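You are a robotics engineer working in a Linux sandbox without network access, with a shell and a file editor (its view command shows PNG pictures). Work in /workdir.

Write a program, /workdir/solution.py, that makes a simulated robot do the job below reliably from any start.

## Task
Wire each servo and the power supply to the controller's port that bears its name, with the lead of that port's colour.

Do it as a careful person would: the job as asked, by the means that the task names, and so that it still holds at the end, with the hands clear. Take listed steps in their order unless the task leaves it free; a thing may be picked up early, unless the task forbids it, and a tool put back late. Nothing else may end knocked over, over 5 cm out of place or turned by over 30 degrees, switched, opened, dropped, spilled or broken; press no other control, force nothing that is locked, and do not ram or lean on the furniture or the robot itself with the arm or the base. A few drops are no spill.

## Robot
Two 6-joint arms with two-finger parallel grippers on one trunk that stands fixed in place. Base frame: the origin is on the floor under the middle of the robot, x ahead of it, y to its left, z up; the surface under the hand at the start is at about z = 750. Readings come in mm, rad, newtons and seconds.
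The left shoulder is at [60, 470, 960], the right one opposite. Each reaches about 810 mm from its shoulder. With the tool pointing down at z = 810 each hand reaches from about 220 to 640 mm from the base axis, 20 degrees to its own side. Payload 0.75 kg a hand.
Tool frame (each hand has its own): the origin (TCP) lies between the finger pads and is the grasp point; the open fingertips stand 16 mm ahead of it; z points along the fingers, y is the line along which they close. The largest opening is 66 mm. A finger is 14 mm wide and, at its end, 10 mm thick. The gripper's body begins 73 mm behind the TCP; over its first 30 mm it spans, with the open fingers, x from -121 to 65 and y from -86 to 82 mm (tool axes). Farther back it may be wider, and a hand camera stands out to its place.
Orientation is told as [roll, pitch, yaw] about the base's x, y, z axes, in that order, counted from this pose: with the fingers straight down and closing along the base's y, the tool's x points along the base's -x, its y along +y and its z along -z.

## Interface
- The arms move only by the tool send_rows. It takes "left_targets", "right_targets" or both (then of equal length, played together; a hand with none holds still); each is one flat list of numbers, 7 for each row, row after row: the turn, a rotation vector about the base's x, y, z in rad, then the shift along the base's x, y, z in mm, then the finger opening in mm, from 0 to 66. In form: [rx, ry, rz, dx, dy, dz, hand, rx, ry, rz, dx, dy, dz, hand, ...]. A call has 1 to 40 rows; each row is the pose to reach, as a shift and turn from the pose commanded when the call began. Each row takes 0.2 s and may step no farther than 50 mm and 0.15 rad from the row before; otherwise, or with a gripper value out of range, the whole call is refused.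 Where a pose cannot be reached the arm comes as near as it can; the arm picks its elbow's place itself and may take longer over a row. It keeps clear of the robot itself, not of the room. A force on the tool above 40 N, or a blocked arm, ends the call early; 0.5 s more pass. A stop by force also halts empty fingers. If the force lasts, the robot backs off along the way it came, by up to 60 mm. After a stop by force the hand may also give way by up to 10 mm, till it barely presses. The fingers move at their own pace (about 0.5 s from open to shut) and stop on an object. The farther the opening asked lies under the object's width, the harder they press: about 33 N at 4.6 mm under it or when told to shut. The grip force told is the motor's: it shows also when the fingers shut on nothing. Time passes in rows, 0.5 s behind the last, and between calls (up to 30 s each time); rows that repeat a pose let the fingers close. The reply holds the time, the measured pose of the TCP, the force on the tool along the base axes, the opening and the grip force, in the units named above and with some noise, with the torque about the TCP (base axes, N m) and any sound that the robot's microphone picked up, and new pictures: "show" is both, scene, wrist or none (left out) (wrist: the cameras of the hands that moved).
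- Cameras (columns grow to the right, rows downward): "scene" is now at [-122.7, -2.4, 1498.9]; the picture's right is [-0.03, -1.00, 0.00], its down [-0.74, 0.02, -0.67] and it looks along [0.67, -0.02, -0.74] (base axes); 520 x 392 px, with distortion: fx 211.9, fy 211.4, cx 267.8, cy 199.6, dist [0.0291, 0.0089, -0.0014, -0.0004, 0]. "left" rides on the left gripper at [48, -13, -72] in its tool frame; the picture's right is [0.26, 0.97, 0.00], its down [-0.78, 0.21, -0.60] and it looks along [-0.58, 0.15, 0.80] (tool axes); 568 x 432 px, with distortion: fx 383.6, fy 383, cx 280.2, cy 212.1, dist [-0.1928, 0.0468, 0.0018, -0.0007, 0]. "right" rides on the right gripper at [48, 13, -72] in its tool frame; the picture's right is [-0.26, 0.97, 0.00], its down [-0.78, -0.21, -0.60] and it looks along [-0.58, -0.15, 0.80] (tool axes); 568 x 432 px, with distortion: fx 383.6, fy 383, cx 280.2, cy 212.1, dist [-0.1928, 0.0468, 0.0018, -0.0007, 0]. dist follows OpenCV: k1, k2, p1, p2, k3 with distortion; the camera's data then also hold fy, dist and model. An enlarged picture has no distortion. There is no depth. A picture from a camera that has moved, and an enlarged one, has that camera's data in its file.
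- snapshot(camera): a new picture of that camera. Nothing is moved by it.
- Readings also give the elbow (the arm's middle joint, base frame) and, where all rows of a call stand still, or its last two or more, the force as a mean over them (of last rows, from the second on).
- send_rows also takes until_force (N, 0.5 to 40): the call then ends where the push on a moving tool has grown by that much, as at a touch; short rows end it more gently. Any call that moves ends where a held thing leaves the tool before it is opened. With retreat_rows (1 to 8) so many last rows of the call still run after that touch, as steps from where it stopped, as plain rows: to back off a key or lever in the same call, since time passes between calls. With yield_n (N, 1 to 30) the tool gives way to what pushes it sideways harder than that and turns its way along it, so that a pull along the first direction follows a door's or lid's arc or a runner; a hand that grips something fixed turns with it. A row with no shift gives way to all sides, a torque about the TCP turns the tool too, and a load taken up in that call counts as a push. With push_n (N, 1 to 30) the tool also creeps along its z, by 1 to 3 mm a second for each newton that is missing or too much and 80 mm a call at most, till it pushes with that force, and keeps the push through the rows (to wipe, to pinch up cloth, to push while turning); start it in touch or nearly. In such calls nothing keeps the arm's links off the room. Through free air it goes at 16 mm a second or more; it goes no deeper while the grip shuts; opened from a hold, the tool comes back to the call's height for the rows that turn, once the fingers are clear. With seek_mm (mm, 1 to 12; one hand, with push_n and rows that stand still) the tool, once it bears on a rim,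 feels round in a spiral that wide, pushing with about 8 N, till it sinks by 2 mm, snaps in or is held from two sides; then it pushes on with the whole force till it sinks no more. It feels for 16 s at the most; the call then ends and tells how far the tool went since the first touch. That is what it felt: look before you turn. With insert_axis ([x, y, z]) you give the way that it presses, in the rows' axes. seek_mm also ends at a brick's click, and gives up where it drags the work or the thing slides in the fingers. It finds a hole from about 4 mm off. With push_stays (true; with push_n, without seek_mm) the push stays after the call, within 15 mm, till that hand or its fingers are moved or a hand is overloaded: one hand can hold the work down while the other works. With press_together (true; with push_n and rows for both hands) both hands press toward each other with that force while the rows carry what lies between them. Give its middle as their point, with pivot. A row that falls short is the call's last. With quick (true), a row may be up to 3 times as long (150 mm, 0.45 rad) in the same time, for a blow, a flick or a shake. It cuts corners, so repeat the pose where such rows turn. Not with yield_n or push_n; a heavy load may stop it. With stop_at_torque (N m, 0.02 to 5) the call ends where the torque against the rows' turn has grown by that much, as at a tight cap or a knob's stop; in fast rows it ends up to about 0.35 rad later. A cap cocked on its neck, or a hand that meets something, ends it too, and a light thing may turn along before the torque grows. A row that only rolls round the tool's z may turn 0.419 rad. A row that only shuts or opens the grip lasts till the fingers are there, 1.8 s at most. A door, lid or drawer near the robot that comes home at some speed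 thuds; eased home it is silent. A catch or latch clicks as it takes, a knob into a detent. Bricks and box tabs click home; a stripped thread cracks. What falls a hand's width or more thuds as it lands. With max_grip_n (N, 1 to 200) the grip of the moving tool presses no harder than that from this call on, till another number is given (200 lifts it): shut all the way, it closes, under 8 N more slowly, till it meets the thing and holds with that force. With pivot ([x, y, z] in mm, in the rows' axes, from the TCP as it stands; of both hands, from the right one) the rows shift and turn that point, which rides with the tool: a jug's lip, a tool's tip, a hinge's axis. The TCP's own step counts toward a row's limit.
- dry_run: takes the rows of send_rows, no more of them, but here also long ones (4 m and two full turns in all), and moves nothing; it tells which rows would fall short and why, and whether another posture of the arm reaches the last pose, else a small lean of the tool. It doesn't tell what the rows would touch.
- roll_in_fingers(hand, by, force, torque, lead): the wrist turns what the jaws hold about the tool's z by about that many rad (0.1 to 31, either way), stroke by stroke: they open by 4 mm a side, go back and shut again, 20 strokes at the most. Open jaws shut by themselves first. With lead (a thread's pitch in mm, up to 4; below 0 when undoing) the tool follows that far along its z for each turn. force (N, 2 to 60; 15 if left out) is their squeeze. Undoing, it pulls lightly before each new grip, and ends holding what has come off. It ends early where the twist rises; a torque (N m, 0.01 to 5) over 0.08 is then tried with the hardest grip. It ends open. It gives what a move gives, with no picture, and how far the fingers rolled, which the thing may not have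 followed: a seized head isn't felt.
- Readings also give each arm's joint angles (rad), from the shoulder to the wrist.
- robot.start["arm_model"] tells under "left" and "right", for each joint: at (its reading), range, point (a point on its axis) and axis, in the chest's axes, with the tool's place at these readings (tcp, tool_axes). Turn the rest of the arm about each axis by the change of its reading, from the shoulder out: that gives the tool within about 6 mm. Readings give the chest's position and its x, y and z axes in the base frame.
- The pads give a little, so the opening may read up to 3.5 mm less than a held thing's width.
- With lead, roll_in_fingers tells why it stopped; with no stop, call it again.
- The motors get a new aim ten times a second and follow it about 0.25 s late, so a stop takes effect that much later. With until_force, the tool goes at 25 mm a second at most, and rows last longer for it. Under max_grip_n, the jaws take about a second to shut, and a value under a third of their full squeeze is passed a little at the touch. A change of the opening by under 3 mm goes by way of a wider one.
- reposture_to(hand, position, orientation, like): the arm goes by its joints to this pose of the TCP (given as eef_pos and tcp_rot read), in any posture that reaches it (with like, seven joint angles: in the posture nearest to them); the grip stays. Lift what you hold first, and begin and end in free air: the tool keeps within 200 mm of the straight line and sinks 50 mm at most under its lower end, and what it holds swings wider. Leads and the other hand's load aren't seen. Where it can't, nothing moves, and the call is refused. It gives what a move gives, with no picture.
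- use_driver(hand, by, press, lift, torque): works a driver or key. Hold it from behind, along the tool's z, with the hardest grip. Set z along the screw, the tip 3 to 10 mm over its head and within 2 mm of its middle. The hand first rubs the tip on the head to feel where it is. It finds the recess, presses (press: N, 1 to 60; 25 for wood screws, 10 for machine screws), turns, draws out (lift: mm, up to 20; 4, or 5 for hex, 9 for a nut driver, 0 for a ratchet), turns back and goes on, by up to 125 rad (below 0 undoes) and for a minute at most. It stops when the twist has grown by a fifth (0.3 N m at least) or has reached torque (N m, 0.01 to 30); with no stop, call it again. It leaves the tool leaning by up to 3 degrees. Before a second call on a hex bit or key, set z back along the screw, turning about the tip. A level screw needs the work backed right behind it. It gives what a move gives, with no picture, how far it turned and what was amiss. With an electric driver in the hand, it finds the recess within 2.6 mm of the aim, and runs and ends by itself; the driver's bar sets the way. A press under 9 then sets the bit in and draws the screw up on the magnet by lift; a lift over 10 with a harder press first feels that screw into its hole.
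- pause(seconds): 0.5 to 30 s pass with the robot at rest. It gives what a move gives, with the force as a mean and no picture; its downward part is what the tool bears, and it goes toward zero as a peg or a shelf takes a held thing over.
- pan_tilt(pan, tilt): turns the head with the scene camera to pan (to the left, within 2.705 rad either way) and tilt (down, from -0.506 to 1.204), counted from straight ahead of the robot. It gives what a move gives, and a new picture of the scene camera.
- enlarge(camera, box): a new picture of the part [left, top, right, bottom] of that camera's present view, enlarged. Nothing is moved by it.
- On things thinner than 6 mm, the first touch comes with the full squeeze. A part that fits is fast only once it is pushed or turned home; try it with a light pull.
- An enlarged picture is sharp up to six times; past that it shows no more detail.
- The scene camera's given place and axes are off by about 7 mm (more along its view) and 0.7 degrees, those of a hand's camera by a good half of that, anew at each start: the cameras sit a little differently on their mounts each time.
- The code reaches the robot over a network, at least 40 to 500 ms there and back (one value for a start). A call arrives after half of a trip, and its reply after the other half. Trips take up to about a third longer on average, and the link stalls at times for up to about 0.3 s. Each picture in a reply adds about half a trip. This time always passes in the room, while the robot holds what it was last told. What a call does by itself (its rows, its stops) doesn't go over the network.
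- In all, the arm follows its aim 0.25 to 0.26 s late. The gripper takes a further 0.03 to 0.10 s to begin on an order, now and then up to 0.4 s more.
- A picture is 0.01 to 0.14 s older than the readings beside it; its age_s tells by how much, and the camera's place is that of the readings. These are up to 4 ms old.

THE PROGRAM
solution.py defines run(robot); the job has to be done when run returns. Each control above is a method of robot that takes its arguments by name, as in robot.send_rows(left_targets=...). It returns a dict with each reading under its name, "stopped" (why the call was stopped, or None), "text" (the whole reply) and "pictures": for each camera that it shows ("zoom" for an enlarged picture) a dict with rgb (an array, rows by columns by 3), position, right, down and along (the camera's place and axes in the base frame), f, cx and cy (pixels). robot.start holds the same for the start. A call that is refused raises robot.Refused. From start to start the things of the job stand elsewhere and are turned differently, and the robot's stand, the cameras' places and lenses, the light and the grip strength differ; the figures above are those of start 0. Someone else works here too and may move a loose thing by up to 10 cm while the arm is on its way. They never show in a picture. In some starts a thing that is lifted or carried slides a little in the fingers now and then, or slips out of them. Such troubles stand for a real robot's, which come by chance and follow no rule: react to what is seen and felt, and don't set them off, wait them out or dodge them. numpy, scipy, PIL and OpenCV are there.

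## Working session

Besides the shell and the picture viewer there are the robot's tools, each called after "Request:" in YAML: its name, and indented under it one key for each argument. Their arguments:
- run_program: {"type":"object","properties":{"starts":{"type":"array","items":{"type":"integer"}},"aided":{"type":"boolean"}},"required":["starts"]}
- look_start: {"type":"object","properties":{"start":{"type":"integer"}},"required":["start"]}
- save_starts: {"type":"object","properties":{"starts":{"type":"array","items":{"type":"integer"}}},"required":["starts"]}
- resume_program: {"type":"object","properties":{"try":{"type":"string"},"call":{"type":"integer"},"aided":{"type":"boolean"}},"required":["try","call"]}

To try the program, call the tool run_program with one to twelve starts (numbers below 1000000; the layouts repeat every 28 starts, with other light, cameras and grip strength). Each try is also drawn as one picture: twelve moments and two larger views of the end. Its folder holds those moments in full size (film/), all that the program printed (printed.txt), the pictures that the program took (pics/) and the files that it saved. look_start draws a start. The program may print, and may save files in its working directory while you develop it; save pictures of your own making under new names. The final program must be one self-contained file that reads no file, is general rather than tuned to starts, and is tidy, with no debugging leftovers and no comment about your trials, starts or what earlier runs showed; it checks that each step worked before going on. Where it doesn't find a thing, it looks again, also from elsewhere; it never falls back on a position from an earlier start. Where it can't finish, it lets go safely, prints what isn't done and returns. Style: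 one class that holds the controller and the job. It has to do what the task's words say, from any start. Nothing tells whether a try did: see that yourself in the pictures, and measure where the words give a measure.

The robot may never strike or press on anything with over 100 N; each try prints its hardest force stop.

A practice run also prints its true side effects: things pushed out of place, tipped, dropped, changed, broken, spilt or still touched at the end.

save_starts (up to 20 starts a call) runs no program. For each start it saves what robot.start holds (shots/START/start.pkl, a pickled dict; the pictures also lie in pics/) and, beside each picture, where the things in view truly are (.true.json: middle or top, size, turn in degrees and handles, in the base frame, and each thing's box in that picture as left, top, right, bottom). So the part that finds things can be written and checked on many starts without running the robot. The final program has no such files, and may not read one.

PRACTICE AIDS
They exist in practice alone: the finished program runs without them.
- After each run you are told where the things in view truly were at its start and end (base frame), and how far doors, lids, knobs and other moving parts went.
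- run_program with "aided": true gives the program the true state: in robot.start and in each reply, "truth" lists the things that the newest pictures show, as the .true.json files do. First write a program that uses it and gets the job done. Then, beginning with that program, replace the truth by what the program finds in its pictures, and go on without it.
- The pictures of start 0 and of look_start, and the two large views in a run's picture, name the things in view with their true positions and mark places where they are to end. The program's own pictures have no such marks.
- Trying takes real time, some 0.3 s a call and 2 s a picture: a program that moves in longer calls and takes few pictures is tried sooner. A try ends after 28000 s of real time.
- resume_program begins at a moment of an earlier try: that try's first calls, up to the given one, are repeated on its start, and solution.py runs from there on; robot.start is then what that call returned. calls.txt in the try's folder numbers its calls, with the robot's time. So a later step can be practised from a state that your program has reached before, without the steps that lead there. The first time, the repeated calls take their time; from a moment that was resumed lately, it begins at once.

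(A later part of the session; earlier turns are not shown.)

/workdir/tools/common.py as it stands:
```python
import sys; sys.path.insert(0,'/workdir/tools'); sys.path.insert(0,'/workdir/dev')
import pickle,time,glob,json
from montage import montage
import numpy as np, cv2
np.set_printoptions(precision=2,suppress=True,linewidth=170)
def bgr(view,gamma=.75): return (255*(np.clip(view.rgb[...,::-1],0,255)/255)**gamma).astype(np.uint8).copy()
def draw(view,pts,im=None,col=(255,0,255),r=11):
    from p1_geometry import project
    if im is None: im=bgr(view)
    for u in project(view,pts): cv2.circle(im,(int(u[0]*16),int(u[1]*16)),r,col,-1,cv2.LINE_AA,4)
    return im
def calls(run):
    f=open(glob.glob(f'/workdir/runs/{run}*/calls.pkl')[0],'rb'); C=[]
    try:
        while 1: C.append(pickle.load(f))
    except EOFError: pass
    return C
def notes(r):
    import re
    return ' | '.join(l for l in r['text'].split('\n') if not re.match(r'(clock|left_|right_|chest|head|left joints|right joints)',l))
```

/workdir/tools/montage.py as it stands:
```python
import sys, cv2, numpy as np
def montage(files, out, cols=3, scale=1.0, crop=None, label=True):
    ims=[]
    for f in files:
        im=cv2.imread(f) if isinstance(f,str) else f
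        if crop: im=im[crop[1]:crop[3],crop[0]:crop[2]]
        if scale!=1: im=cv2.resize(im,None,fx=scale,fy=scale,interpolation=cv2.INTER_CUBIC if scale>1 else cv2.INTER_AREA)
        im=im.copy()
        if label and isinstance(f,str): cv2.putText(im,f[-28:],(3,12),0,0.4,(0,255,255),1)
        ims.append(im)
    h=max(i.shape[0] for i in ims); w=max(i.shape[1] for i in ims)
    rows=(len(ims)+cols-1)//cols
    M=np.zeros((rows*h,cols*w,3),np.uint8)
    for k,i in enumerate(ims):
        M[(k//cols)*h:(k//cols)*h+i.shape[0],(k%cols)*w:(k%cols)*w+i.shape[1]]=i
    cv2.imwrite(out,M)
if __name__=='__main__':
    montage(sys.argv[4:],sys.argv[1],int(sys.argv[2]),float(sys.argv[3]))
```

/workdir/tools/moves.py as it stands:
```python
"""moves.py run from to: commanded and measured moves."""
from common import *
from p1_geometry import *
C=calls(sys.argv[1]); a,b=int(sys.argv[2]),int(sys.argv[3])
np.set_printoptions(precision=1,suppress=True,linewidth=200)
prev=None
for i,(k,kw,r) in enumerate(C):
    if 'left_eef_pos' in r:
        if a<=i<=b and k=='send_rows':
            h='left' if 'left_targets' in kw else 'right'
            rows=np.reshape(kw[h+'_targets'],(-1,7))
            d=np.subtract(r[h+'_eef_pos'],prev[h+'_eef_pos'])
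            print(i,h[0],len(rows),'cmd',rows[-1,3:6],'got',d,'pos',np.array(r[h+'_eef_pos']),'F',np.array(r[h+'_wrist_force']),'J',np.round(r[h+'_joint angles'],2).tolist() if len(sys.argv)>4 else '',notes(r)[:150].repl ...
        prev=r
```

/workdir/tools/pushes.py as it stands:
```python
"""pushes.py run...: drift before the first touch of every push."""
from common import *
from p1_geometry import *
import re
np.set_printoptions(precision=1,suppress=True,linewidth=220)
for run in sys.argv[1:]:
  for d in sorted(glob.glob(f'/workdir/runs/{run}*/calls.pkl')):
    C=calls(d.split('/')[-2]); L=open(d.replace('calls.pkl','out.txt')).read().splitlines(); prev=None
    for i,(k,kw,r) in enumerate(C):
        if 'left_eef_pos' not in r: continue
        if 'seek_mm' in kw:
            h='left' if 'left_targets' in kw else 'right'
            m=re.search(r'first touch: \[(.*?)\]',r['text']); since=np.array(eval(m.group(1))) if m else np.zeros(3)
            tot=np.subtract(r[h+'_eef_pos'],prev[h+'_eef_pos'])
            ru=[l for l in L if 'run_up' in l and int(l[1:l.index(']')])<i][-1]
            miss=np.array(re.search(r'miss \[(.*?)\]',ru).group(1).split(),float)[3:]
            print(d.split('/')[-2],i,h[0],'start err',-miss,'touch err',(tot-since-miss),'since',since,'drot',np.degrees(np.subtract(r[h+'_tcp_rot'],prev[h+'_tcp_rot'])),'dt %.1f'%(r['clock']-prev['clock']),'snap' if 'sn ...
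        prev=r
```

View /workdir/view/a.png

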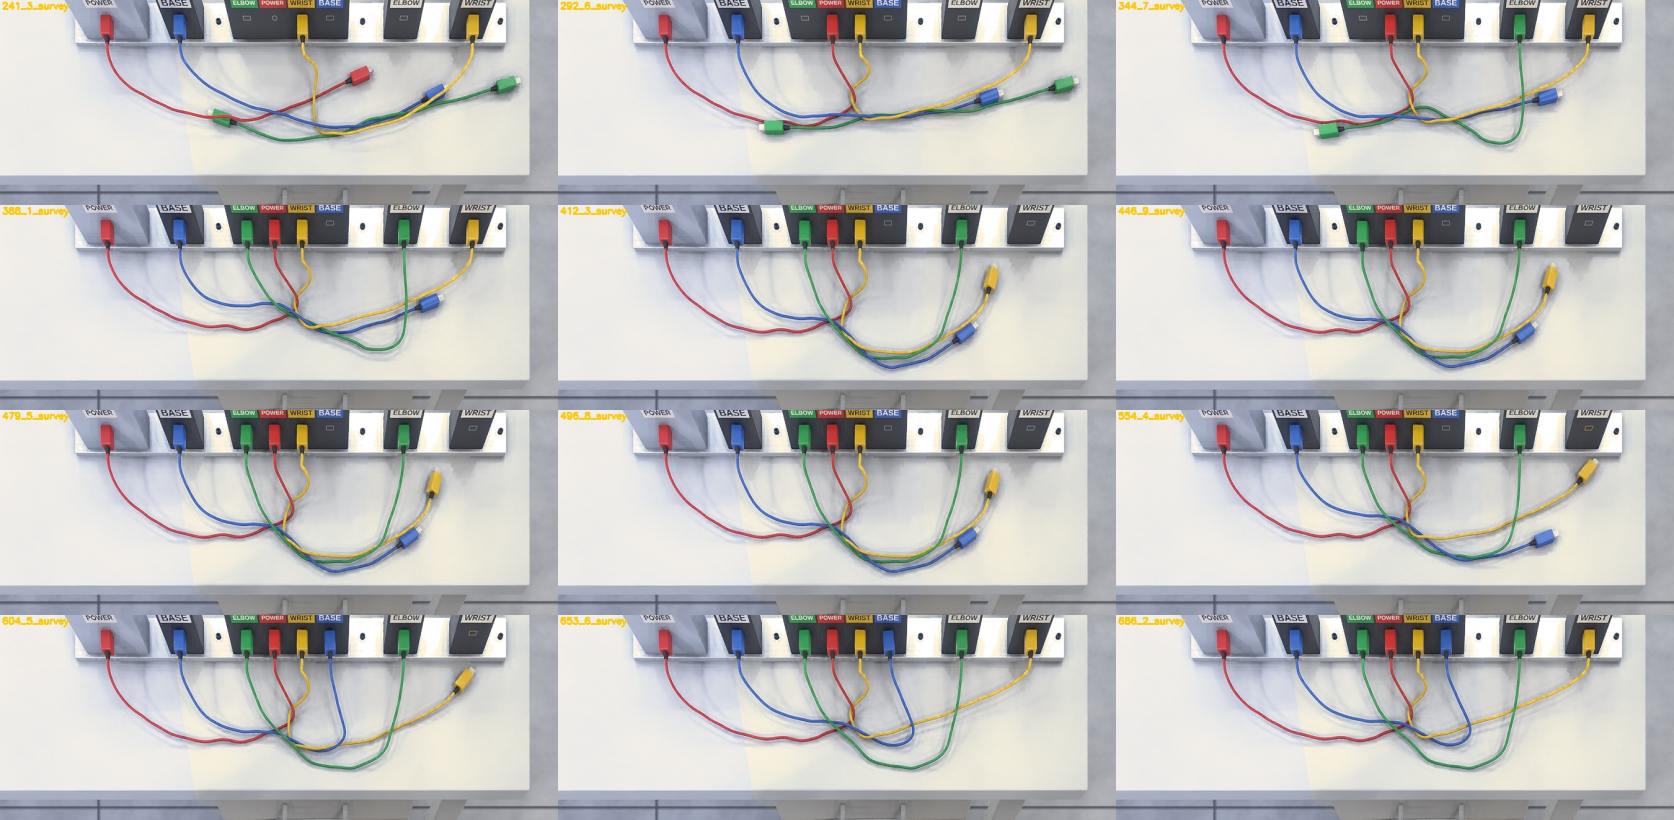

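View /workdir/view/b.png

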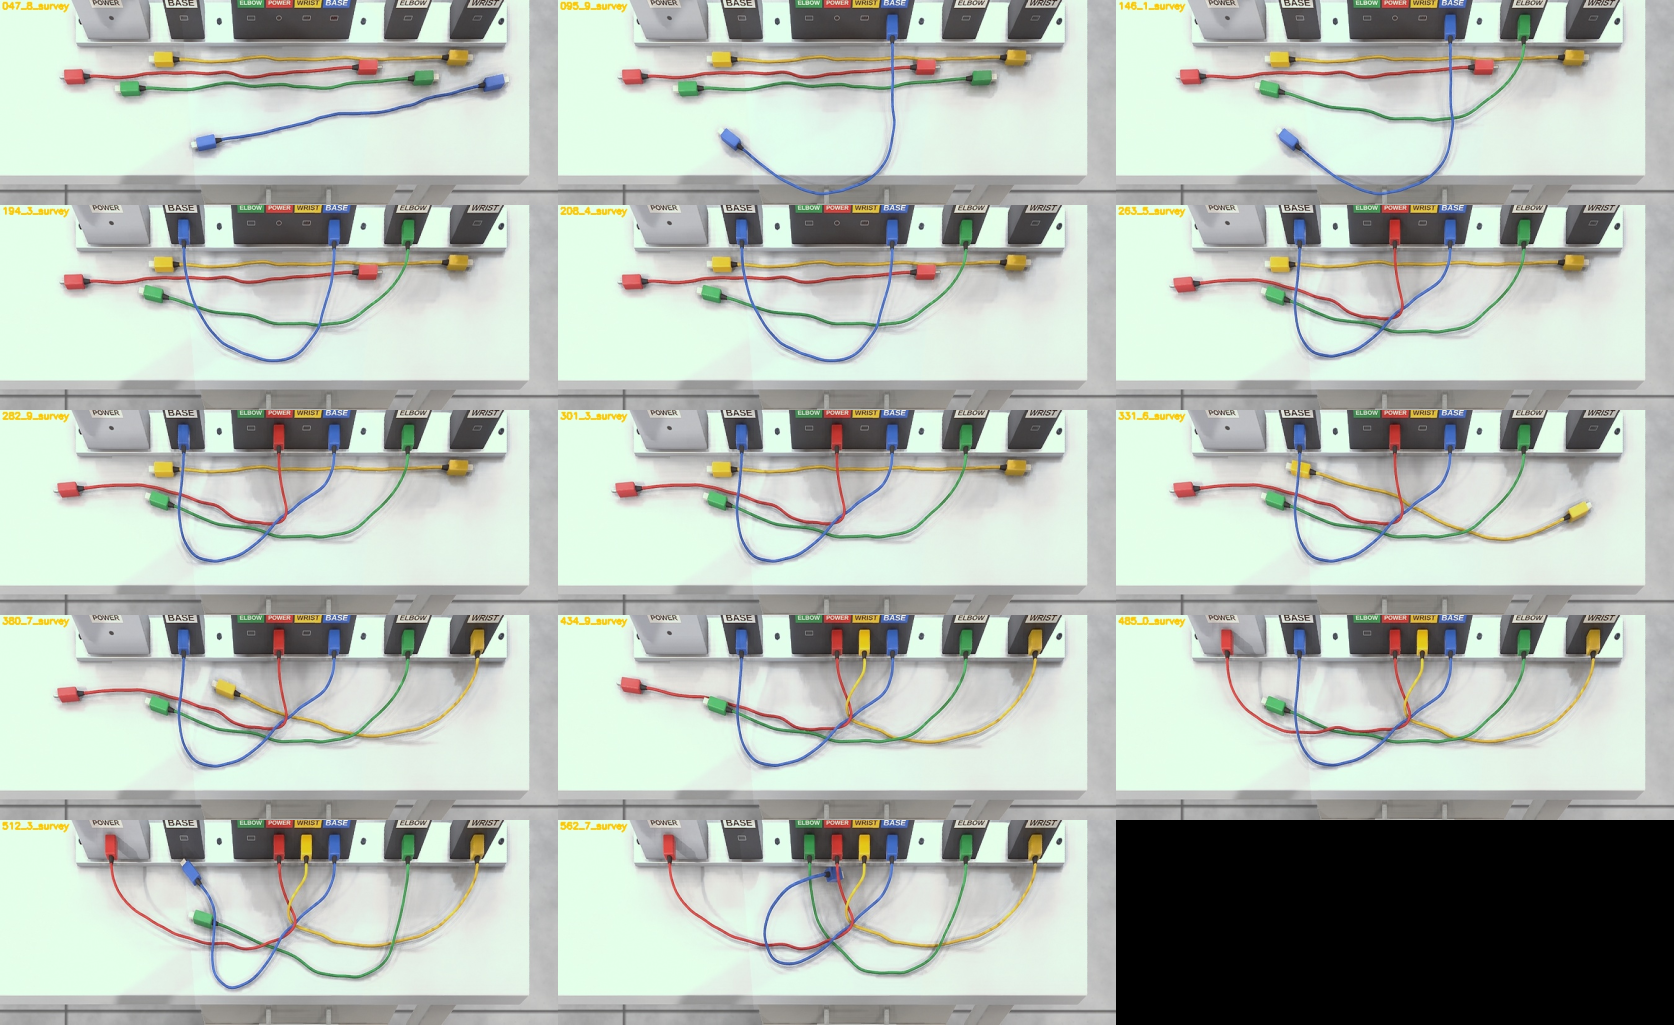

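View /workdir/view/m.png

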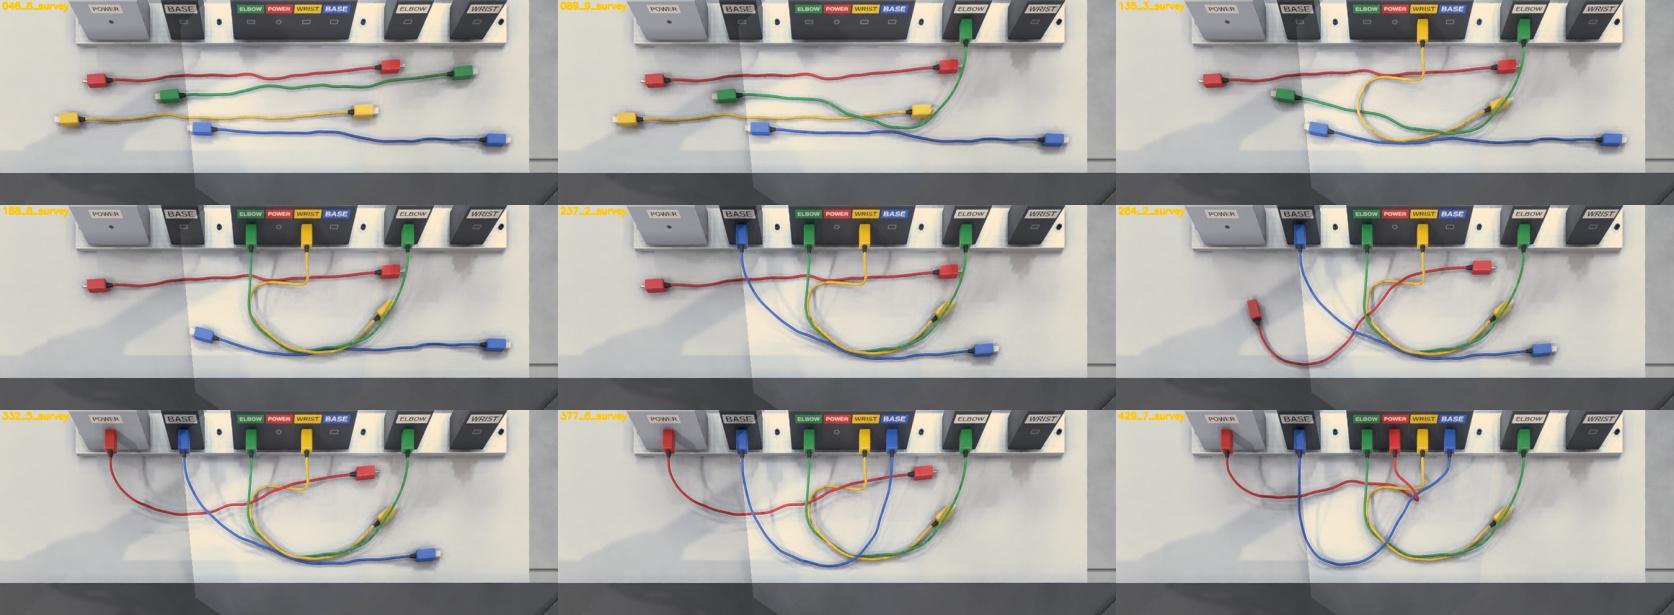

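```bash
cd /workdir/tools && python3 - <<'EOF'
from common import *
F=[]
for run,a,b in (('014_start2',372,377),('014_start2',404,410),('014_start2',495,535),('014_start3',272,276),('014_start1',486,490),('014_start1',520,546)):
    G=sorted(glob.glob(f'/workdir/runs/{run}/dbg/*.jpg'))
    G=[f for f in G if a<=int(f.split('/')[-1].split('_')[0])<=b and 'survey' not in f]
    F+=G[:4] if b-a>10 else G[:2]
montage([cv2.imread(f) for f in F[:16]],'/workdir/view/m.png',4,.7)
EOF
cd ..; awk -F'[][]' '($2>=366 && $2<=376) || ($2>=491 && $2<=505)' runs/014_start2/out.txt | grep -v -E "plug |home|option" | cut -c1-220;  awk -F'[][]' '($2>=430 && $2<=444)' runs/014_start1/out.txt | grep -v -E "plug |home|option" | cut -c1-260; awk -F'[][]' '($2>=198 && $2<=205)' runs/014_start3/out.txt | grep -v -E "plug |home|option" | cut -c1-420; cd tools; python3 moves.py 014_start1 435 443 j | cut -c1-200
```

```text
[366] STEP connect left red [-50.6 350.5   6.5] -> 275.2 (13, -8, 0, -3, False) 2.32  t 871.6
[367]    go left [-86.6 275.2 145. ] n 0 miss [ 0.1  0.9 -0.1 -1.2 -0.8 -5.8] F [0.1, -0.1, 3.1]
[368]    go left [-71.6 275.2  84.4] n 0 miss [-0.1  0.2  0.   0.1  1.7 -1.6] F [0.3, -0.1, 3.6]
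[370]   learn left 143 0.97 [-0.   0.2  0.1 -0.2  0.9  0.5] sd [0.5 0.5 0.5 1.5 1.5 1.5] True
[372]    go left [-58.6 332.2 145. ] n 0 miss [-1.7  0.2 -0.1  0.   0.8 -5.1] F [-2.6, 1.4, -0.7]
[373]    go left [-58.6 332.2  67.7] n 0 miss [ 0.1  0.2 -0.1 -3.2  1.8 -3.9] F [1.1, -0.9, 2.5]
[375]   see red [-56.  351.8   7.4] [-0.4 -0.5 93.9] 43 0.55
[375]   see red [-53.5 352.9   6.2] [ 1.5 -0.6 93.6] 44 0.57
[491] STEP drag_cable left red [-46.  307.    2.2] -> 275.2 (0, 0, 0, 'pinch') 6.93 [-70.5 187. ] t 1169.7
[492]    go left [-46. 307. 145.] n 0 miss [-1.4 -0.8 -0.   2.7 -2.5 -1.6] F [-3.9, 2.2, -0.1]
[493]    go left [-46.  307.   65.5] n 0 miss [ 0.2  0.5  0.1 -4.   2.3 -1.7] F [0.6, -0.5, 2.8]
[494]    run_up left [-46.  307.   29.5] gain 1 miss [ 0.1  0.2 -0.   0.6 -0.2  0.3] F [0.9, -0.7, 2.0]
[499]    NOTE: stopped in row 3 (left hand): the force on the tool passed its limit at 40 N (the readings are from after the stop);  [2.3, -0.4, 1.6]
[500]    go left [-46.  307.   15.5] n 5 miss [-0.1  0.5  0.1 -2.4 -0.1 -2.9] F [-2.0, 1.1, 7.0]
[501]   pinched 2.5
[504]    go left [-46.  307.   27.5] n 0 miss [-0.4 -1.2 -0.2  3.5 -1.3  7.2] F [4.4, -0.7, -4.6]
[505]    go left [-70.5 187.   25.5] n 0 miss [-0.1  0.3 -0.   0.8 -2.6 -2.9] F [-4.1, 3.6, 1.1]
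[434]    go left [-18.7  63.2  58.4] n 5 miss [-0.2 -0.1  0.2  0.8  0.4  0.7] F [-2.3, 2.8, 1.1]
[435]   closed 15.2 before [-0.1  0.3 11.9] [-0.2 17.9  0.1]
[436]    NOTE: the left tool went since the first touch: [2.5, -0.5, -0.1] [-25.6, 13.9, -7.8]
[436]   pushed [-13.5  62.4  46.4]
[439]   held [ 0.8  0.  11.3] [-0.  15.7  0.5] 38 0.72 at [-14.2  62.3  46.3] w 15.1
[439]   held [ 0.8  0.  11.4] [-0.4 14.9  0.5] 38 0.76 at [-14.2  62.4  46.2] w 15.1
[439]   pulled; short -0.4 [-12.2, 2.9, 0.9]
[442]    NOTE: stopped in row 4 (left hand): the force on the tool passed its limit at 40 N (the readings are from after the stop);  [2.9, -2.9, 0.6]
[199] STEP connect right yellow [ -26.5 -266.8    6.2] -> -280.4 (28, 8, 45, 2, True) 5.68  t 374.8
[200]    go right [-316.5 -367.9  145. ] n 0 miss [-0.   0.2  0.2 -0.6  0.7 -3.2] F [0.6, -0.7, 3.8]
[201]    NOTE: right hand out of reach, approached as far as the arm can: row 4 (row 4: the arm would meet the robot's body; short by 3.0 mm and 0.0 rad) [-1.0, 1.5, 4.3]
[202]    NOTE: right hand out of reach, approached as far as the arm can: row 2 (row 2: the arm would meet the robot's body; short by 10.0 mm and 0.0 rad) [-1.4, 1.4, 3.2]
[202]    go right [-301.5 -367.9   82.9] n 1 miss [ -0.3  -0.1  -0.5   7.1  -1.8 -27.8] F [-1.4, 1.4, 3.2]
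[202] TROUBLE the hand did not get where it was sent
[204]    NOTE: right hand out of reach, approached as far as the arm can: row 4 (row 4: the arm would meet the robot's body; short by 4.0 mm and 0.0 rad) [5.5, 1.9, -5.5]
435 l 3 cmd [0. 0. 0.] got [ 0.  -0.1  0.1] pos [507.6 130.  807. ] F [-1.5  1.4 -0.5] J [0.7, 0.76, 0.0, 1.29, -0.2, 0.87, 0.88] 
436 l 2 cmd [0. 0. 0.] got [ 2.2 -2.   0.3] pos [509.8 128.  807.3] F [-25.6  13.9  -7.8] J [0.7, 0.82, 0.0, 1.17, -0.16, 1.01, 0.83] the left tool went since the first touch: [2.5, -0.5, -0.1]
437 l 3 cmd [-3. -0.  0.] got [ 0.3  0.1 -0.5] pos [510.1 128.1 806.8] F [-11.2   3.    3.2] J [0.7, 0.81, 0.0, 1.18, -0.16, 1.0, 0.83] 
440 l 3 cmd [0. 0. 0.] got [ 2.7 -2.3  1. ] pos [512.8 125.8 807.9] F [-7.3 -0.5 -5.3] J [0.7, 0.81, 0.0, 1.18, -0.16, 0.98, 0.83] 
441 l 7 cmd [-11.1  -1.1  38.6] got [-1.1  8.8  5. ] pos [511.7 134.6 812.9] F [ 17.9 -17.8 -15.8] J [0.69, 0.8, 0.0, 1.18, -0.17, 1.03, 0.81] 
442 l 9 cmd [-10.   -0.   81.4] got [-2.2  1.6  8.8] pos [509.5 136.2 821.7] F [ 2.9 -2.9  0.6] J [0.69, 0.8, 0.0, 1.15, -0.17, 1.08, 0.8] , the hardest at 40 N | stopped in row 4 (left hand): the for
443 l 16 cmd [-209.5  323.8  188.3] got [-208.   320.9  192.6] pos [ 301.5  457.1 1014.3] F [ 0.6 -1.  -1.1] J [0.04, -0.38, 0.0, 2.1, 0.01, 1.41, 0.04] , the hardest at 40 N
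```

View /workdir/view/m.png

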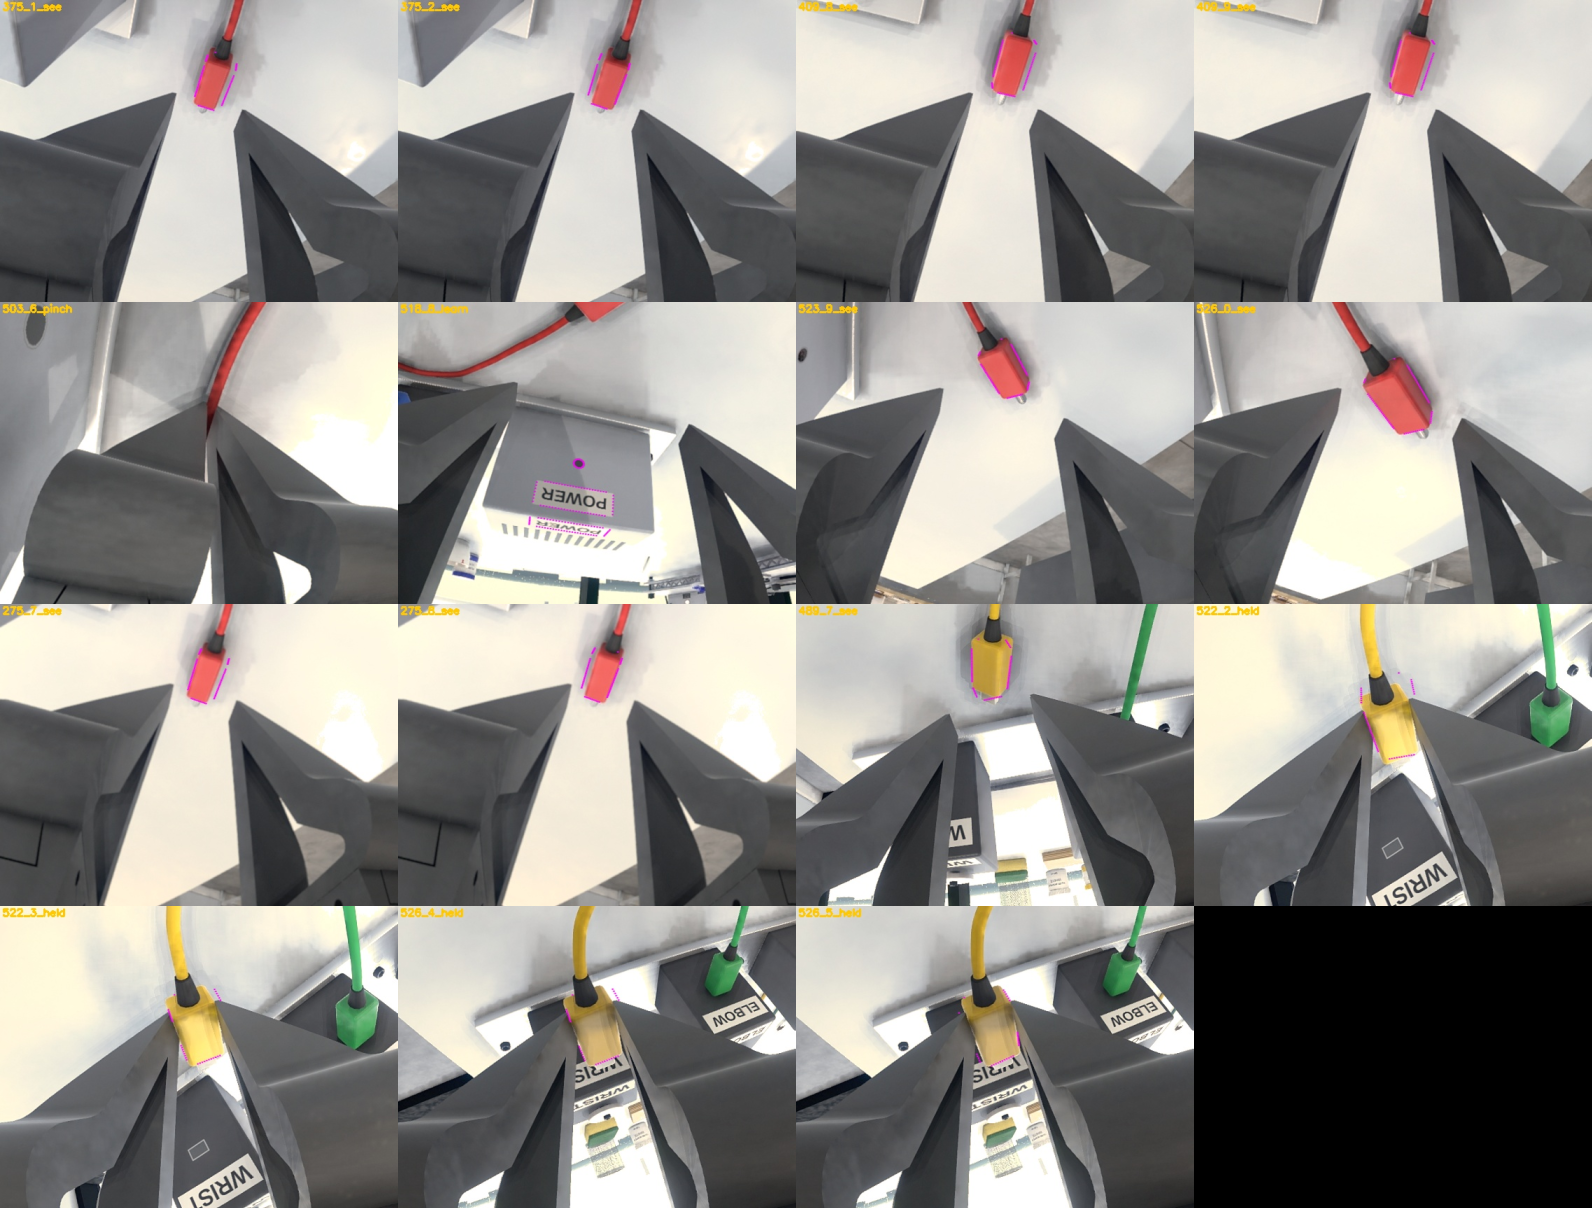

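```bash
cd /workdir/tools; python3 moves.py 014_start2 494 500 | cut -c1-130; cd ..; awk -F'[][]' '($2>=255 && $2<=273)' runs/014_start4/out.txt | grep -v -E "plug |home|option" | cut -c1-170; awk -F'[][]' '($2>=486 && $2<=546)' runs/014_start1/out.txt | grep -E "see|closed|held|pushed|pulled" | cut -c1-150;  cd tools; python3 pushes.py 014 | awk '{print}' | cut -c10-150; grep -h "run_up" ../runs/014*/out.txt | awk '{for(i=1;i<=NF;i++) if($i=="gain") c[$(i+1)]++} END{for(k in c) print k,c[k]}'
```

```text
494 l 14 cmd [ -3.9   1.9 -37.8] got [ -4.5   2.1 -38.1] pos [379.  366.6 778.7] F [ 0.9 -0.7  2. ] J  
495 l 5 cmd [  0.7  -0.3 -13.8] got [ -0.8  -0.4 -10.7] pos [378.2 366.2 768. ] F [-10.1   1.6  16.4] J  
496 l 4 cmd [ 1.5  0.1 -3.1] got [ 1.6 -0.2 -0.5] pos [379.8 366.  767.5] F [-13.4   2.4  21.5] J  
497 l 3 cmd [-0.1  0.3 -2.6] got [ 1.1  0.  -0.3] pos [380.9 366.  767.2] F [-18.2   3.6  25. ] J  
498 l 3 cmd [-1.2  0.3 -2.3] got [ 0.1  0.1 -0.1] pos [381.  366.1 767.1] F [-18.5   4.2  29.2] J  
499 l 3 cmd [-1.3  0.2 -2.2] got [ 1.9 -0.3  0.8] pos [382.9 365.8 767.9] F [ 2.3 -0.4  1.6] J  , the hardest at 40 N | stopped in
500 l 4 cmd [-3.2  0.5 -3. ] got [-0.8  0.6 -0.1] pos [382.1 366.4 767.8] F [-2.   1.1  7. ] J  , the hardest at 40 N
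[259]    go left [-66.4 310.2  19.8] n 5 miss [ 0.1  0.  -0.5 -1.3 -1.7  0. ] F [5.3, 3.0, 4.9]
[260]   closed 14.9 before [ 3.   0.8 12.7] [12.3 15.3 14.9]
[262]    go left [-76.5 298.4  47.4] n 1 miss [-0.3  0.2  0.5  0.9  0.8  0.3] F [0.3, -1.1, -4.3]
[264]   held [ 3.1  0.6 11.7] [-0.2 17.4  0.5] 51 0.93 at [-76.2 298.   35.2] w 14.9
[265]    go left [-77.4 297.6  94. ] n 0 miss [ 0.2  0.1 -0.  -0.4  1.8  1.3] F [2.2, -1.3, -4.9]
[266]    go left [-70.1 274.5  94.1] n 0 miss [ 0.3 -2.2 -0.5 -1.5  0.5 -1.8] F [2.2, -2.6, -1.7]
[268]   held [ 3.5  0.1 11.3] [-0.6 17.  -0.2] 43 0.73 at [-68.6 273.6  84.6] w 14.8
[268]   held [ 3.7  0.3 11. ] [ 0.3 16.7  1.4] 42 1.0 at [-68.8 273.8  84.8] w 14.8
[270]    go left [-48.2 274.9  57.8] n 1 miss [ 0.1  0.2  0.1 -1.2 -0.4 -0.3] F [-2.9, 2.6, 1.7]
[271]    run_up left [-36.2 274.9  57.8] gain 1 miss [ 0.1  0.3  0.1 -0.1  1.4  0.5] F [-2.9, 2.7, 0.6]
[273]   held [ 3.9  0.6 10.9] [ 0.6 16.2  2.3] 43 0.75 at [-36.5 274.1  45.8] w 14.8
[273]   held [ 3.9  0.6 10.9] [ 0.8 16.   2.4] 43 0.75 at [-36.5 274.1  45.8] w 14.8
[273]   learn left 50 1.0 [-0.  -0.   0.  -1.  -0.1  0.5] sd [0.5 0.5 0.5 1.5 1.5 1.5] True
[489]   see yellow [ -55.2 -230.2   12.5] [-14.    3.  -14.3] 55 0.71
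[489] TROUBLE the yellow plug lies otherwise than it seemed
[508]   see yellow [ -56.4 -228.6   13.2] [ 15.    1.6 -14.2] 57 0.74
[512]   see yellow [ -58.8 -229.2   15. ] [ 20.9   1.  -14.2] 60 0.77
[519]   closed 15.5 before [ 0.8 -0.6 11.3] [-0.2 18.1  0.1]
[522]   held [ 1.1  1.6 11.8] [-1.5 17.1 -3.9] 30 0.57 at [ -68.8 -234.9   36.3] w 15.3
[522]   held [-1.9  0.7 12.4] [-16.7  26.5  -6.9] 29 0.83 at [ -66.1 -236.5   36.3] w 15.3
[526]   held [-1.9  0.7 12.2] [-17.1  25.9  -7.2] 28 0.8 at [ -68.4 -274.6   87.8] w 15.3
[526]   held [-2.3 -1.  12.7] [-18.7  25.4  -5.3] 29 0.81 at [ -67.7 -276.2   87.2] w 15.3
[531]   held [-2.7 -0.5 13.5] [-18.3  26.1  -2.7] 25 0.49 at [ -35.2 -279.6   46.5] w 15.3
[531]   held [-2.8 -1.  13.6] [-15.8  24.5  -4.3] 35 0.51 at [ -35.1 -280.1   46.4] w 15.3
[535]   held [-3.1 -0.2 13.1] [-18.3  25.9  -3.2] 22 0.43 at [ -29.6 -279.7   46.6] w 15.1
[535]   held [-2.6 -0.7 12.5] [-13.1  24.1  -4.1] 23 0.41 at [ -30.3 -280.2   46.8] w 15.1
[544]   pushed [ -18.1 -278.2   46.5]
1 82 l start err [-0.1  0.4 -0.1] touch err [ 2.2 -3.   0.2] since [8.  1.  0.6] drot [ 1.8  2.  -1.1] dt 4.8 snap
1 132 r start err [ 0.5 -0.4  0.5] touch err [4.8 1.8 0.5] since [6.  0.2 0.4] drot [-0.5  2.1  0.1] dt 4.2 snap
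1 179 l start err [-1.2 -0.   0.1] touch err [ 5.9 -1.8  0. ] since [5.6 0.  0.3] drot [ 0.9  1.8 -0.8] dt 5.1 snap
1 231 l start err [-0.4  0.1 -0.4] touch err [ 6.1 -1.5  0.1] since [5.8 0.1 0.2] drot [ 0.5  2.1 -0.5] dt 4.2 snap
1 282 l start err [-0.  -0.6  0.6] touch err [ 2.6 -1.6  0.9] since [6.6 0.  0.6] drot [ 0.6  1.5 -0.3] dt 3.8 snap
1 334 r start err [-0.2  0.   0.4] touch err [ 5.7  1.8 -0.5] since [ 6.1 -0.1  0.2] drot [-0.5  1.2  0.6] dt 3.5 snap
1 378 l start err [-0.8 -0.3  0.2] touch err [ 3.  -3.1  0.2] since [6.5 1.  0.6] drot [ 1.8  2.5 -1.6] dt 4.6 snap
1 436 l start err [-0.6  0.7 -0.3] touch err [-0.9 -0.8  0.1] since [ 2.5 -0.5 -0.1] drot [ 2.6  3.8 -0.9] dt 17.7 FAIL
1 469 l start err [-1.1  0.4 -0.7] touch err [-0.2 -0.2 -0.6] since [0.5 0.  0. ] drot [-0.5  1.   0.3] dt 17.6 FAIL
1 544 r start err [ 2.9 -1.1  2.5] touch err [2.8 0.8 2.6] since [ 4.9  2.1 -1.8] drot [-0.3  2.5  2.6] dt 17.0 FAIL
1 594 r start err [-0.2  0.1  0.4] touch err [ 4.6  3.1 -0.6] since [ 6.3 -0.8  0.6] drot [-1.6  2.3  1.2] dt 4.7 snap
1 643 r start err [-0.9  0.5 -0.1] touch err [3.5 2.2 0.2] since [ 7.1 -0.5  0.4] drot [-0.9  1.4  0.4] dt 3.3 snap
1 676 l start err [-1.   0.2  0.1] touch err [ 0.2 -2.2 -0.1] since [ 0.9  0.4 -0.3] drot [ 2.   1.7 -2.8] dt 17.8 FAIL
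2 77 l start err [-0.5  0.4 -0.2] touch err [ 3.5 -1.2 -0.2] since [8.  1.2 0.6] drot [ 2.3  1.9 -1.9] dt 9.2 snap
2 123 l start err [ 0.3 -0.   0.5] touch err [ 4.2 -1.3 -0.2] since [7.7 1.2 0.5] drot [ 0.5  1.5 -0.3] dt 5.0 snap
2 174 l start err [ 0.8 -0.3  0.1] touch err [ 4.4 -0.2  0.3] since [6.9 0.  0.4] drot [ 1.1  1.5 -0.3] dt 4.4 snap
2 221 r start err [ 0.1 -0.4 -0.6] touch err [ 5.3  1.9 -0.2] since [ 6.6 -0.1  0.2] drot [-0.6  1.   0.3] dt 5.1 snap
2 265 r start err [ 0.3 -0.4 -0.4] touch err [5.2 2.  0. ] since [ 7.  -0.4  0.4] drot [-1.1  1.8  1.3] dt 6.4 snap
2 311 r start err [-0.6  0.1  0.5] touch err [4.9 1.5 0.4] since [6.  0.3 0.4] drot [-0.8  1.5 -0.1] dt 5.7 snap
2 355 l start err [ 1.2 -0.6 -0.5] touch err [ 4.7 -1.3 -0.1] since [7.1 0.6 0.4] drot [ 0.9  1.5 -0.4] dt 4.4 snap
2 572 l start err [0.  0.4 0.4] touch err [5.4 0.  0.6] since [ 5.4 -0.1  0.4] drot [0.4 1.9 0.3] dt 4.5 snap
3 85 r start err [-0.8  0.6 -0.4] touch err [ 3.9  1.9 -0.3] since [ 7.6 -0.5  0.7] drot [-1.4  2.2  0.6] dt 4.7 snap
3 136 r start err [-0.3  0.5 -0.5] touch err [ 5.1  1.5 -0.6] since [6.2 0.2 0.6] drot [-1.1  1.9  0.5] dt 4.1 snap
3 184 l start err [ 0.7  0.5 -0.7] touch err [ 5.5 -2.4 -0.8] since [7.3 1.1 0.2] drot [ 0.6  1.5 -0.9] dt 4.3 snap
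3 253 r start err [-0.4 -0.3 -0.6] touch err [ 4.5  0.9 -0. ] since [6.5 0.3 0.5] drot [-1.4  1.5  0.3] dt 3.2 snap
3 370 r start err [-0.1 -0.5  0.7] touch err [6.1 1.4 0.1] since [5.3 0.1 0.5] drot [-0.6  2.2  0.2] dt 4.0 snap
3 424 r start err [-0.8  0.5  0.3] touch err [2.1 2.2 0. ] since [ 7.9 -1.2  0.4] drot [-1.1  1.3  0.9] dt 5.0 snap
3 475 l start err [-0.  -0.3 -0.2] touch err [ 5.8 -1.  -0.4] since [5.9 0.  0.5] drot [ 0.7  2.  -0.3] dt 3.9 snap
3 552 l start err [ 0.  -0.1 -0.5] touch err [ 5.3 -2.8 -0.9] since [7.9 0.6 0.3] drot [ 3.   2.6 -1.6] dt 4.7 snap
4 79 r start err [0.1 0.6 0.3] touch err [ 5.5  0.8 -0.5] since [6.3 0.1 0. ] drot [-1.4  1.6  0.9] dt 4.2 snap
4 125 l start err [-0.4  0.4 -0.1] touch err [ 2.8 -2.1  0.2] since [7.8 0.6 0.2] drot [ 1.   1.6 -0.1] dt 6.4 snap
4 178 l start err [-0.7  0.2  0.2] touch err [ 3.8 -1.6 -0.7] since [7.6 1.  0.2] drot [ 1.3  1.9 -1.4] dt 6.6 snap
4 227 l start err [-0.1  0.  -0.3] touch err [ 4.5 -1.4 -0.2] since [6.8 0.9 0.5] drot [ 1.7  1.9 -1.2] dt 7.2 snap
4 322 l start err [-0.6  0.3  0.2] touch err [4.  0.6 0.3] since [ 6.5 -0.4  0. ] drot [0.5 1.4 0.3] dt 4.0 snap
4 367 r start err [-0.1 -0.4  0. ] touch err [ 4.5  1.5 -0.2] since [ 7.  -0.4  0.3] drot [-0.9  1.7  0.9] dt 5.4 snap
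4 419 r start err [ 0.7 -0.6 -0.2] touch err [3.8 0.6 0.3] since [7.1 0.  0.5] drot [-0.8  1.5  0.1] dt 4.1 snap
0.5 6
0.7 9
1 127
```

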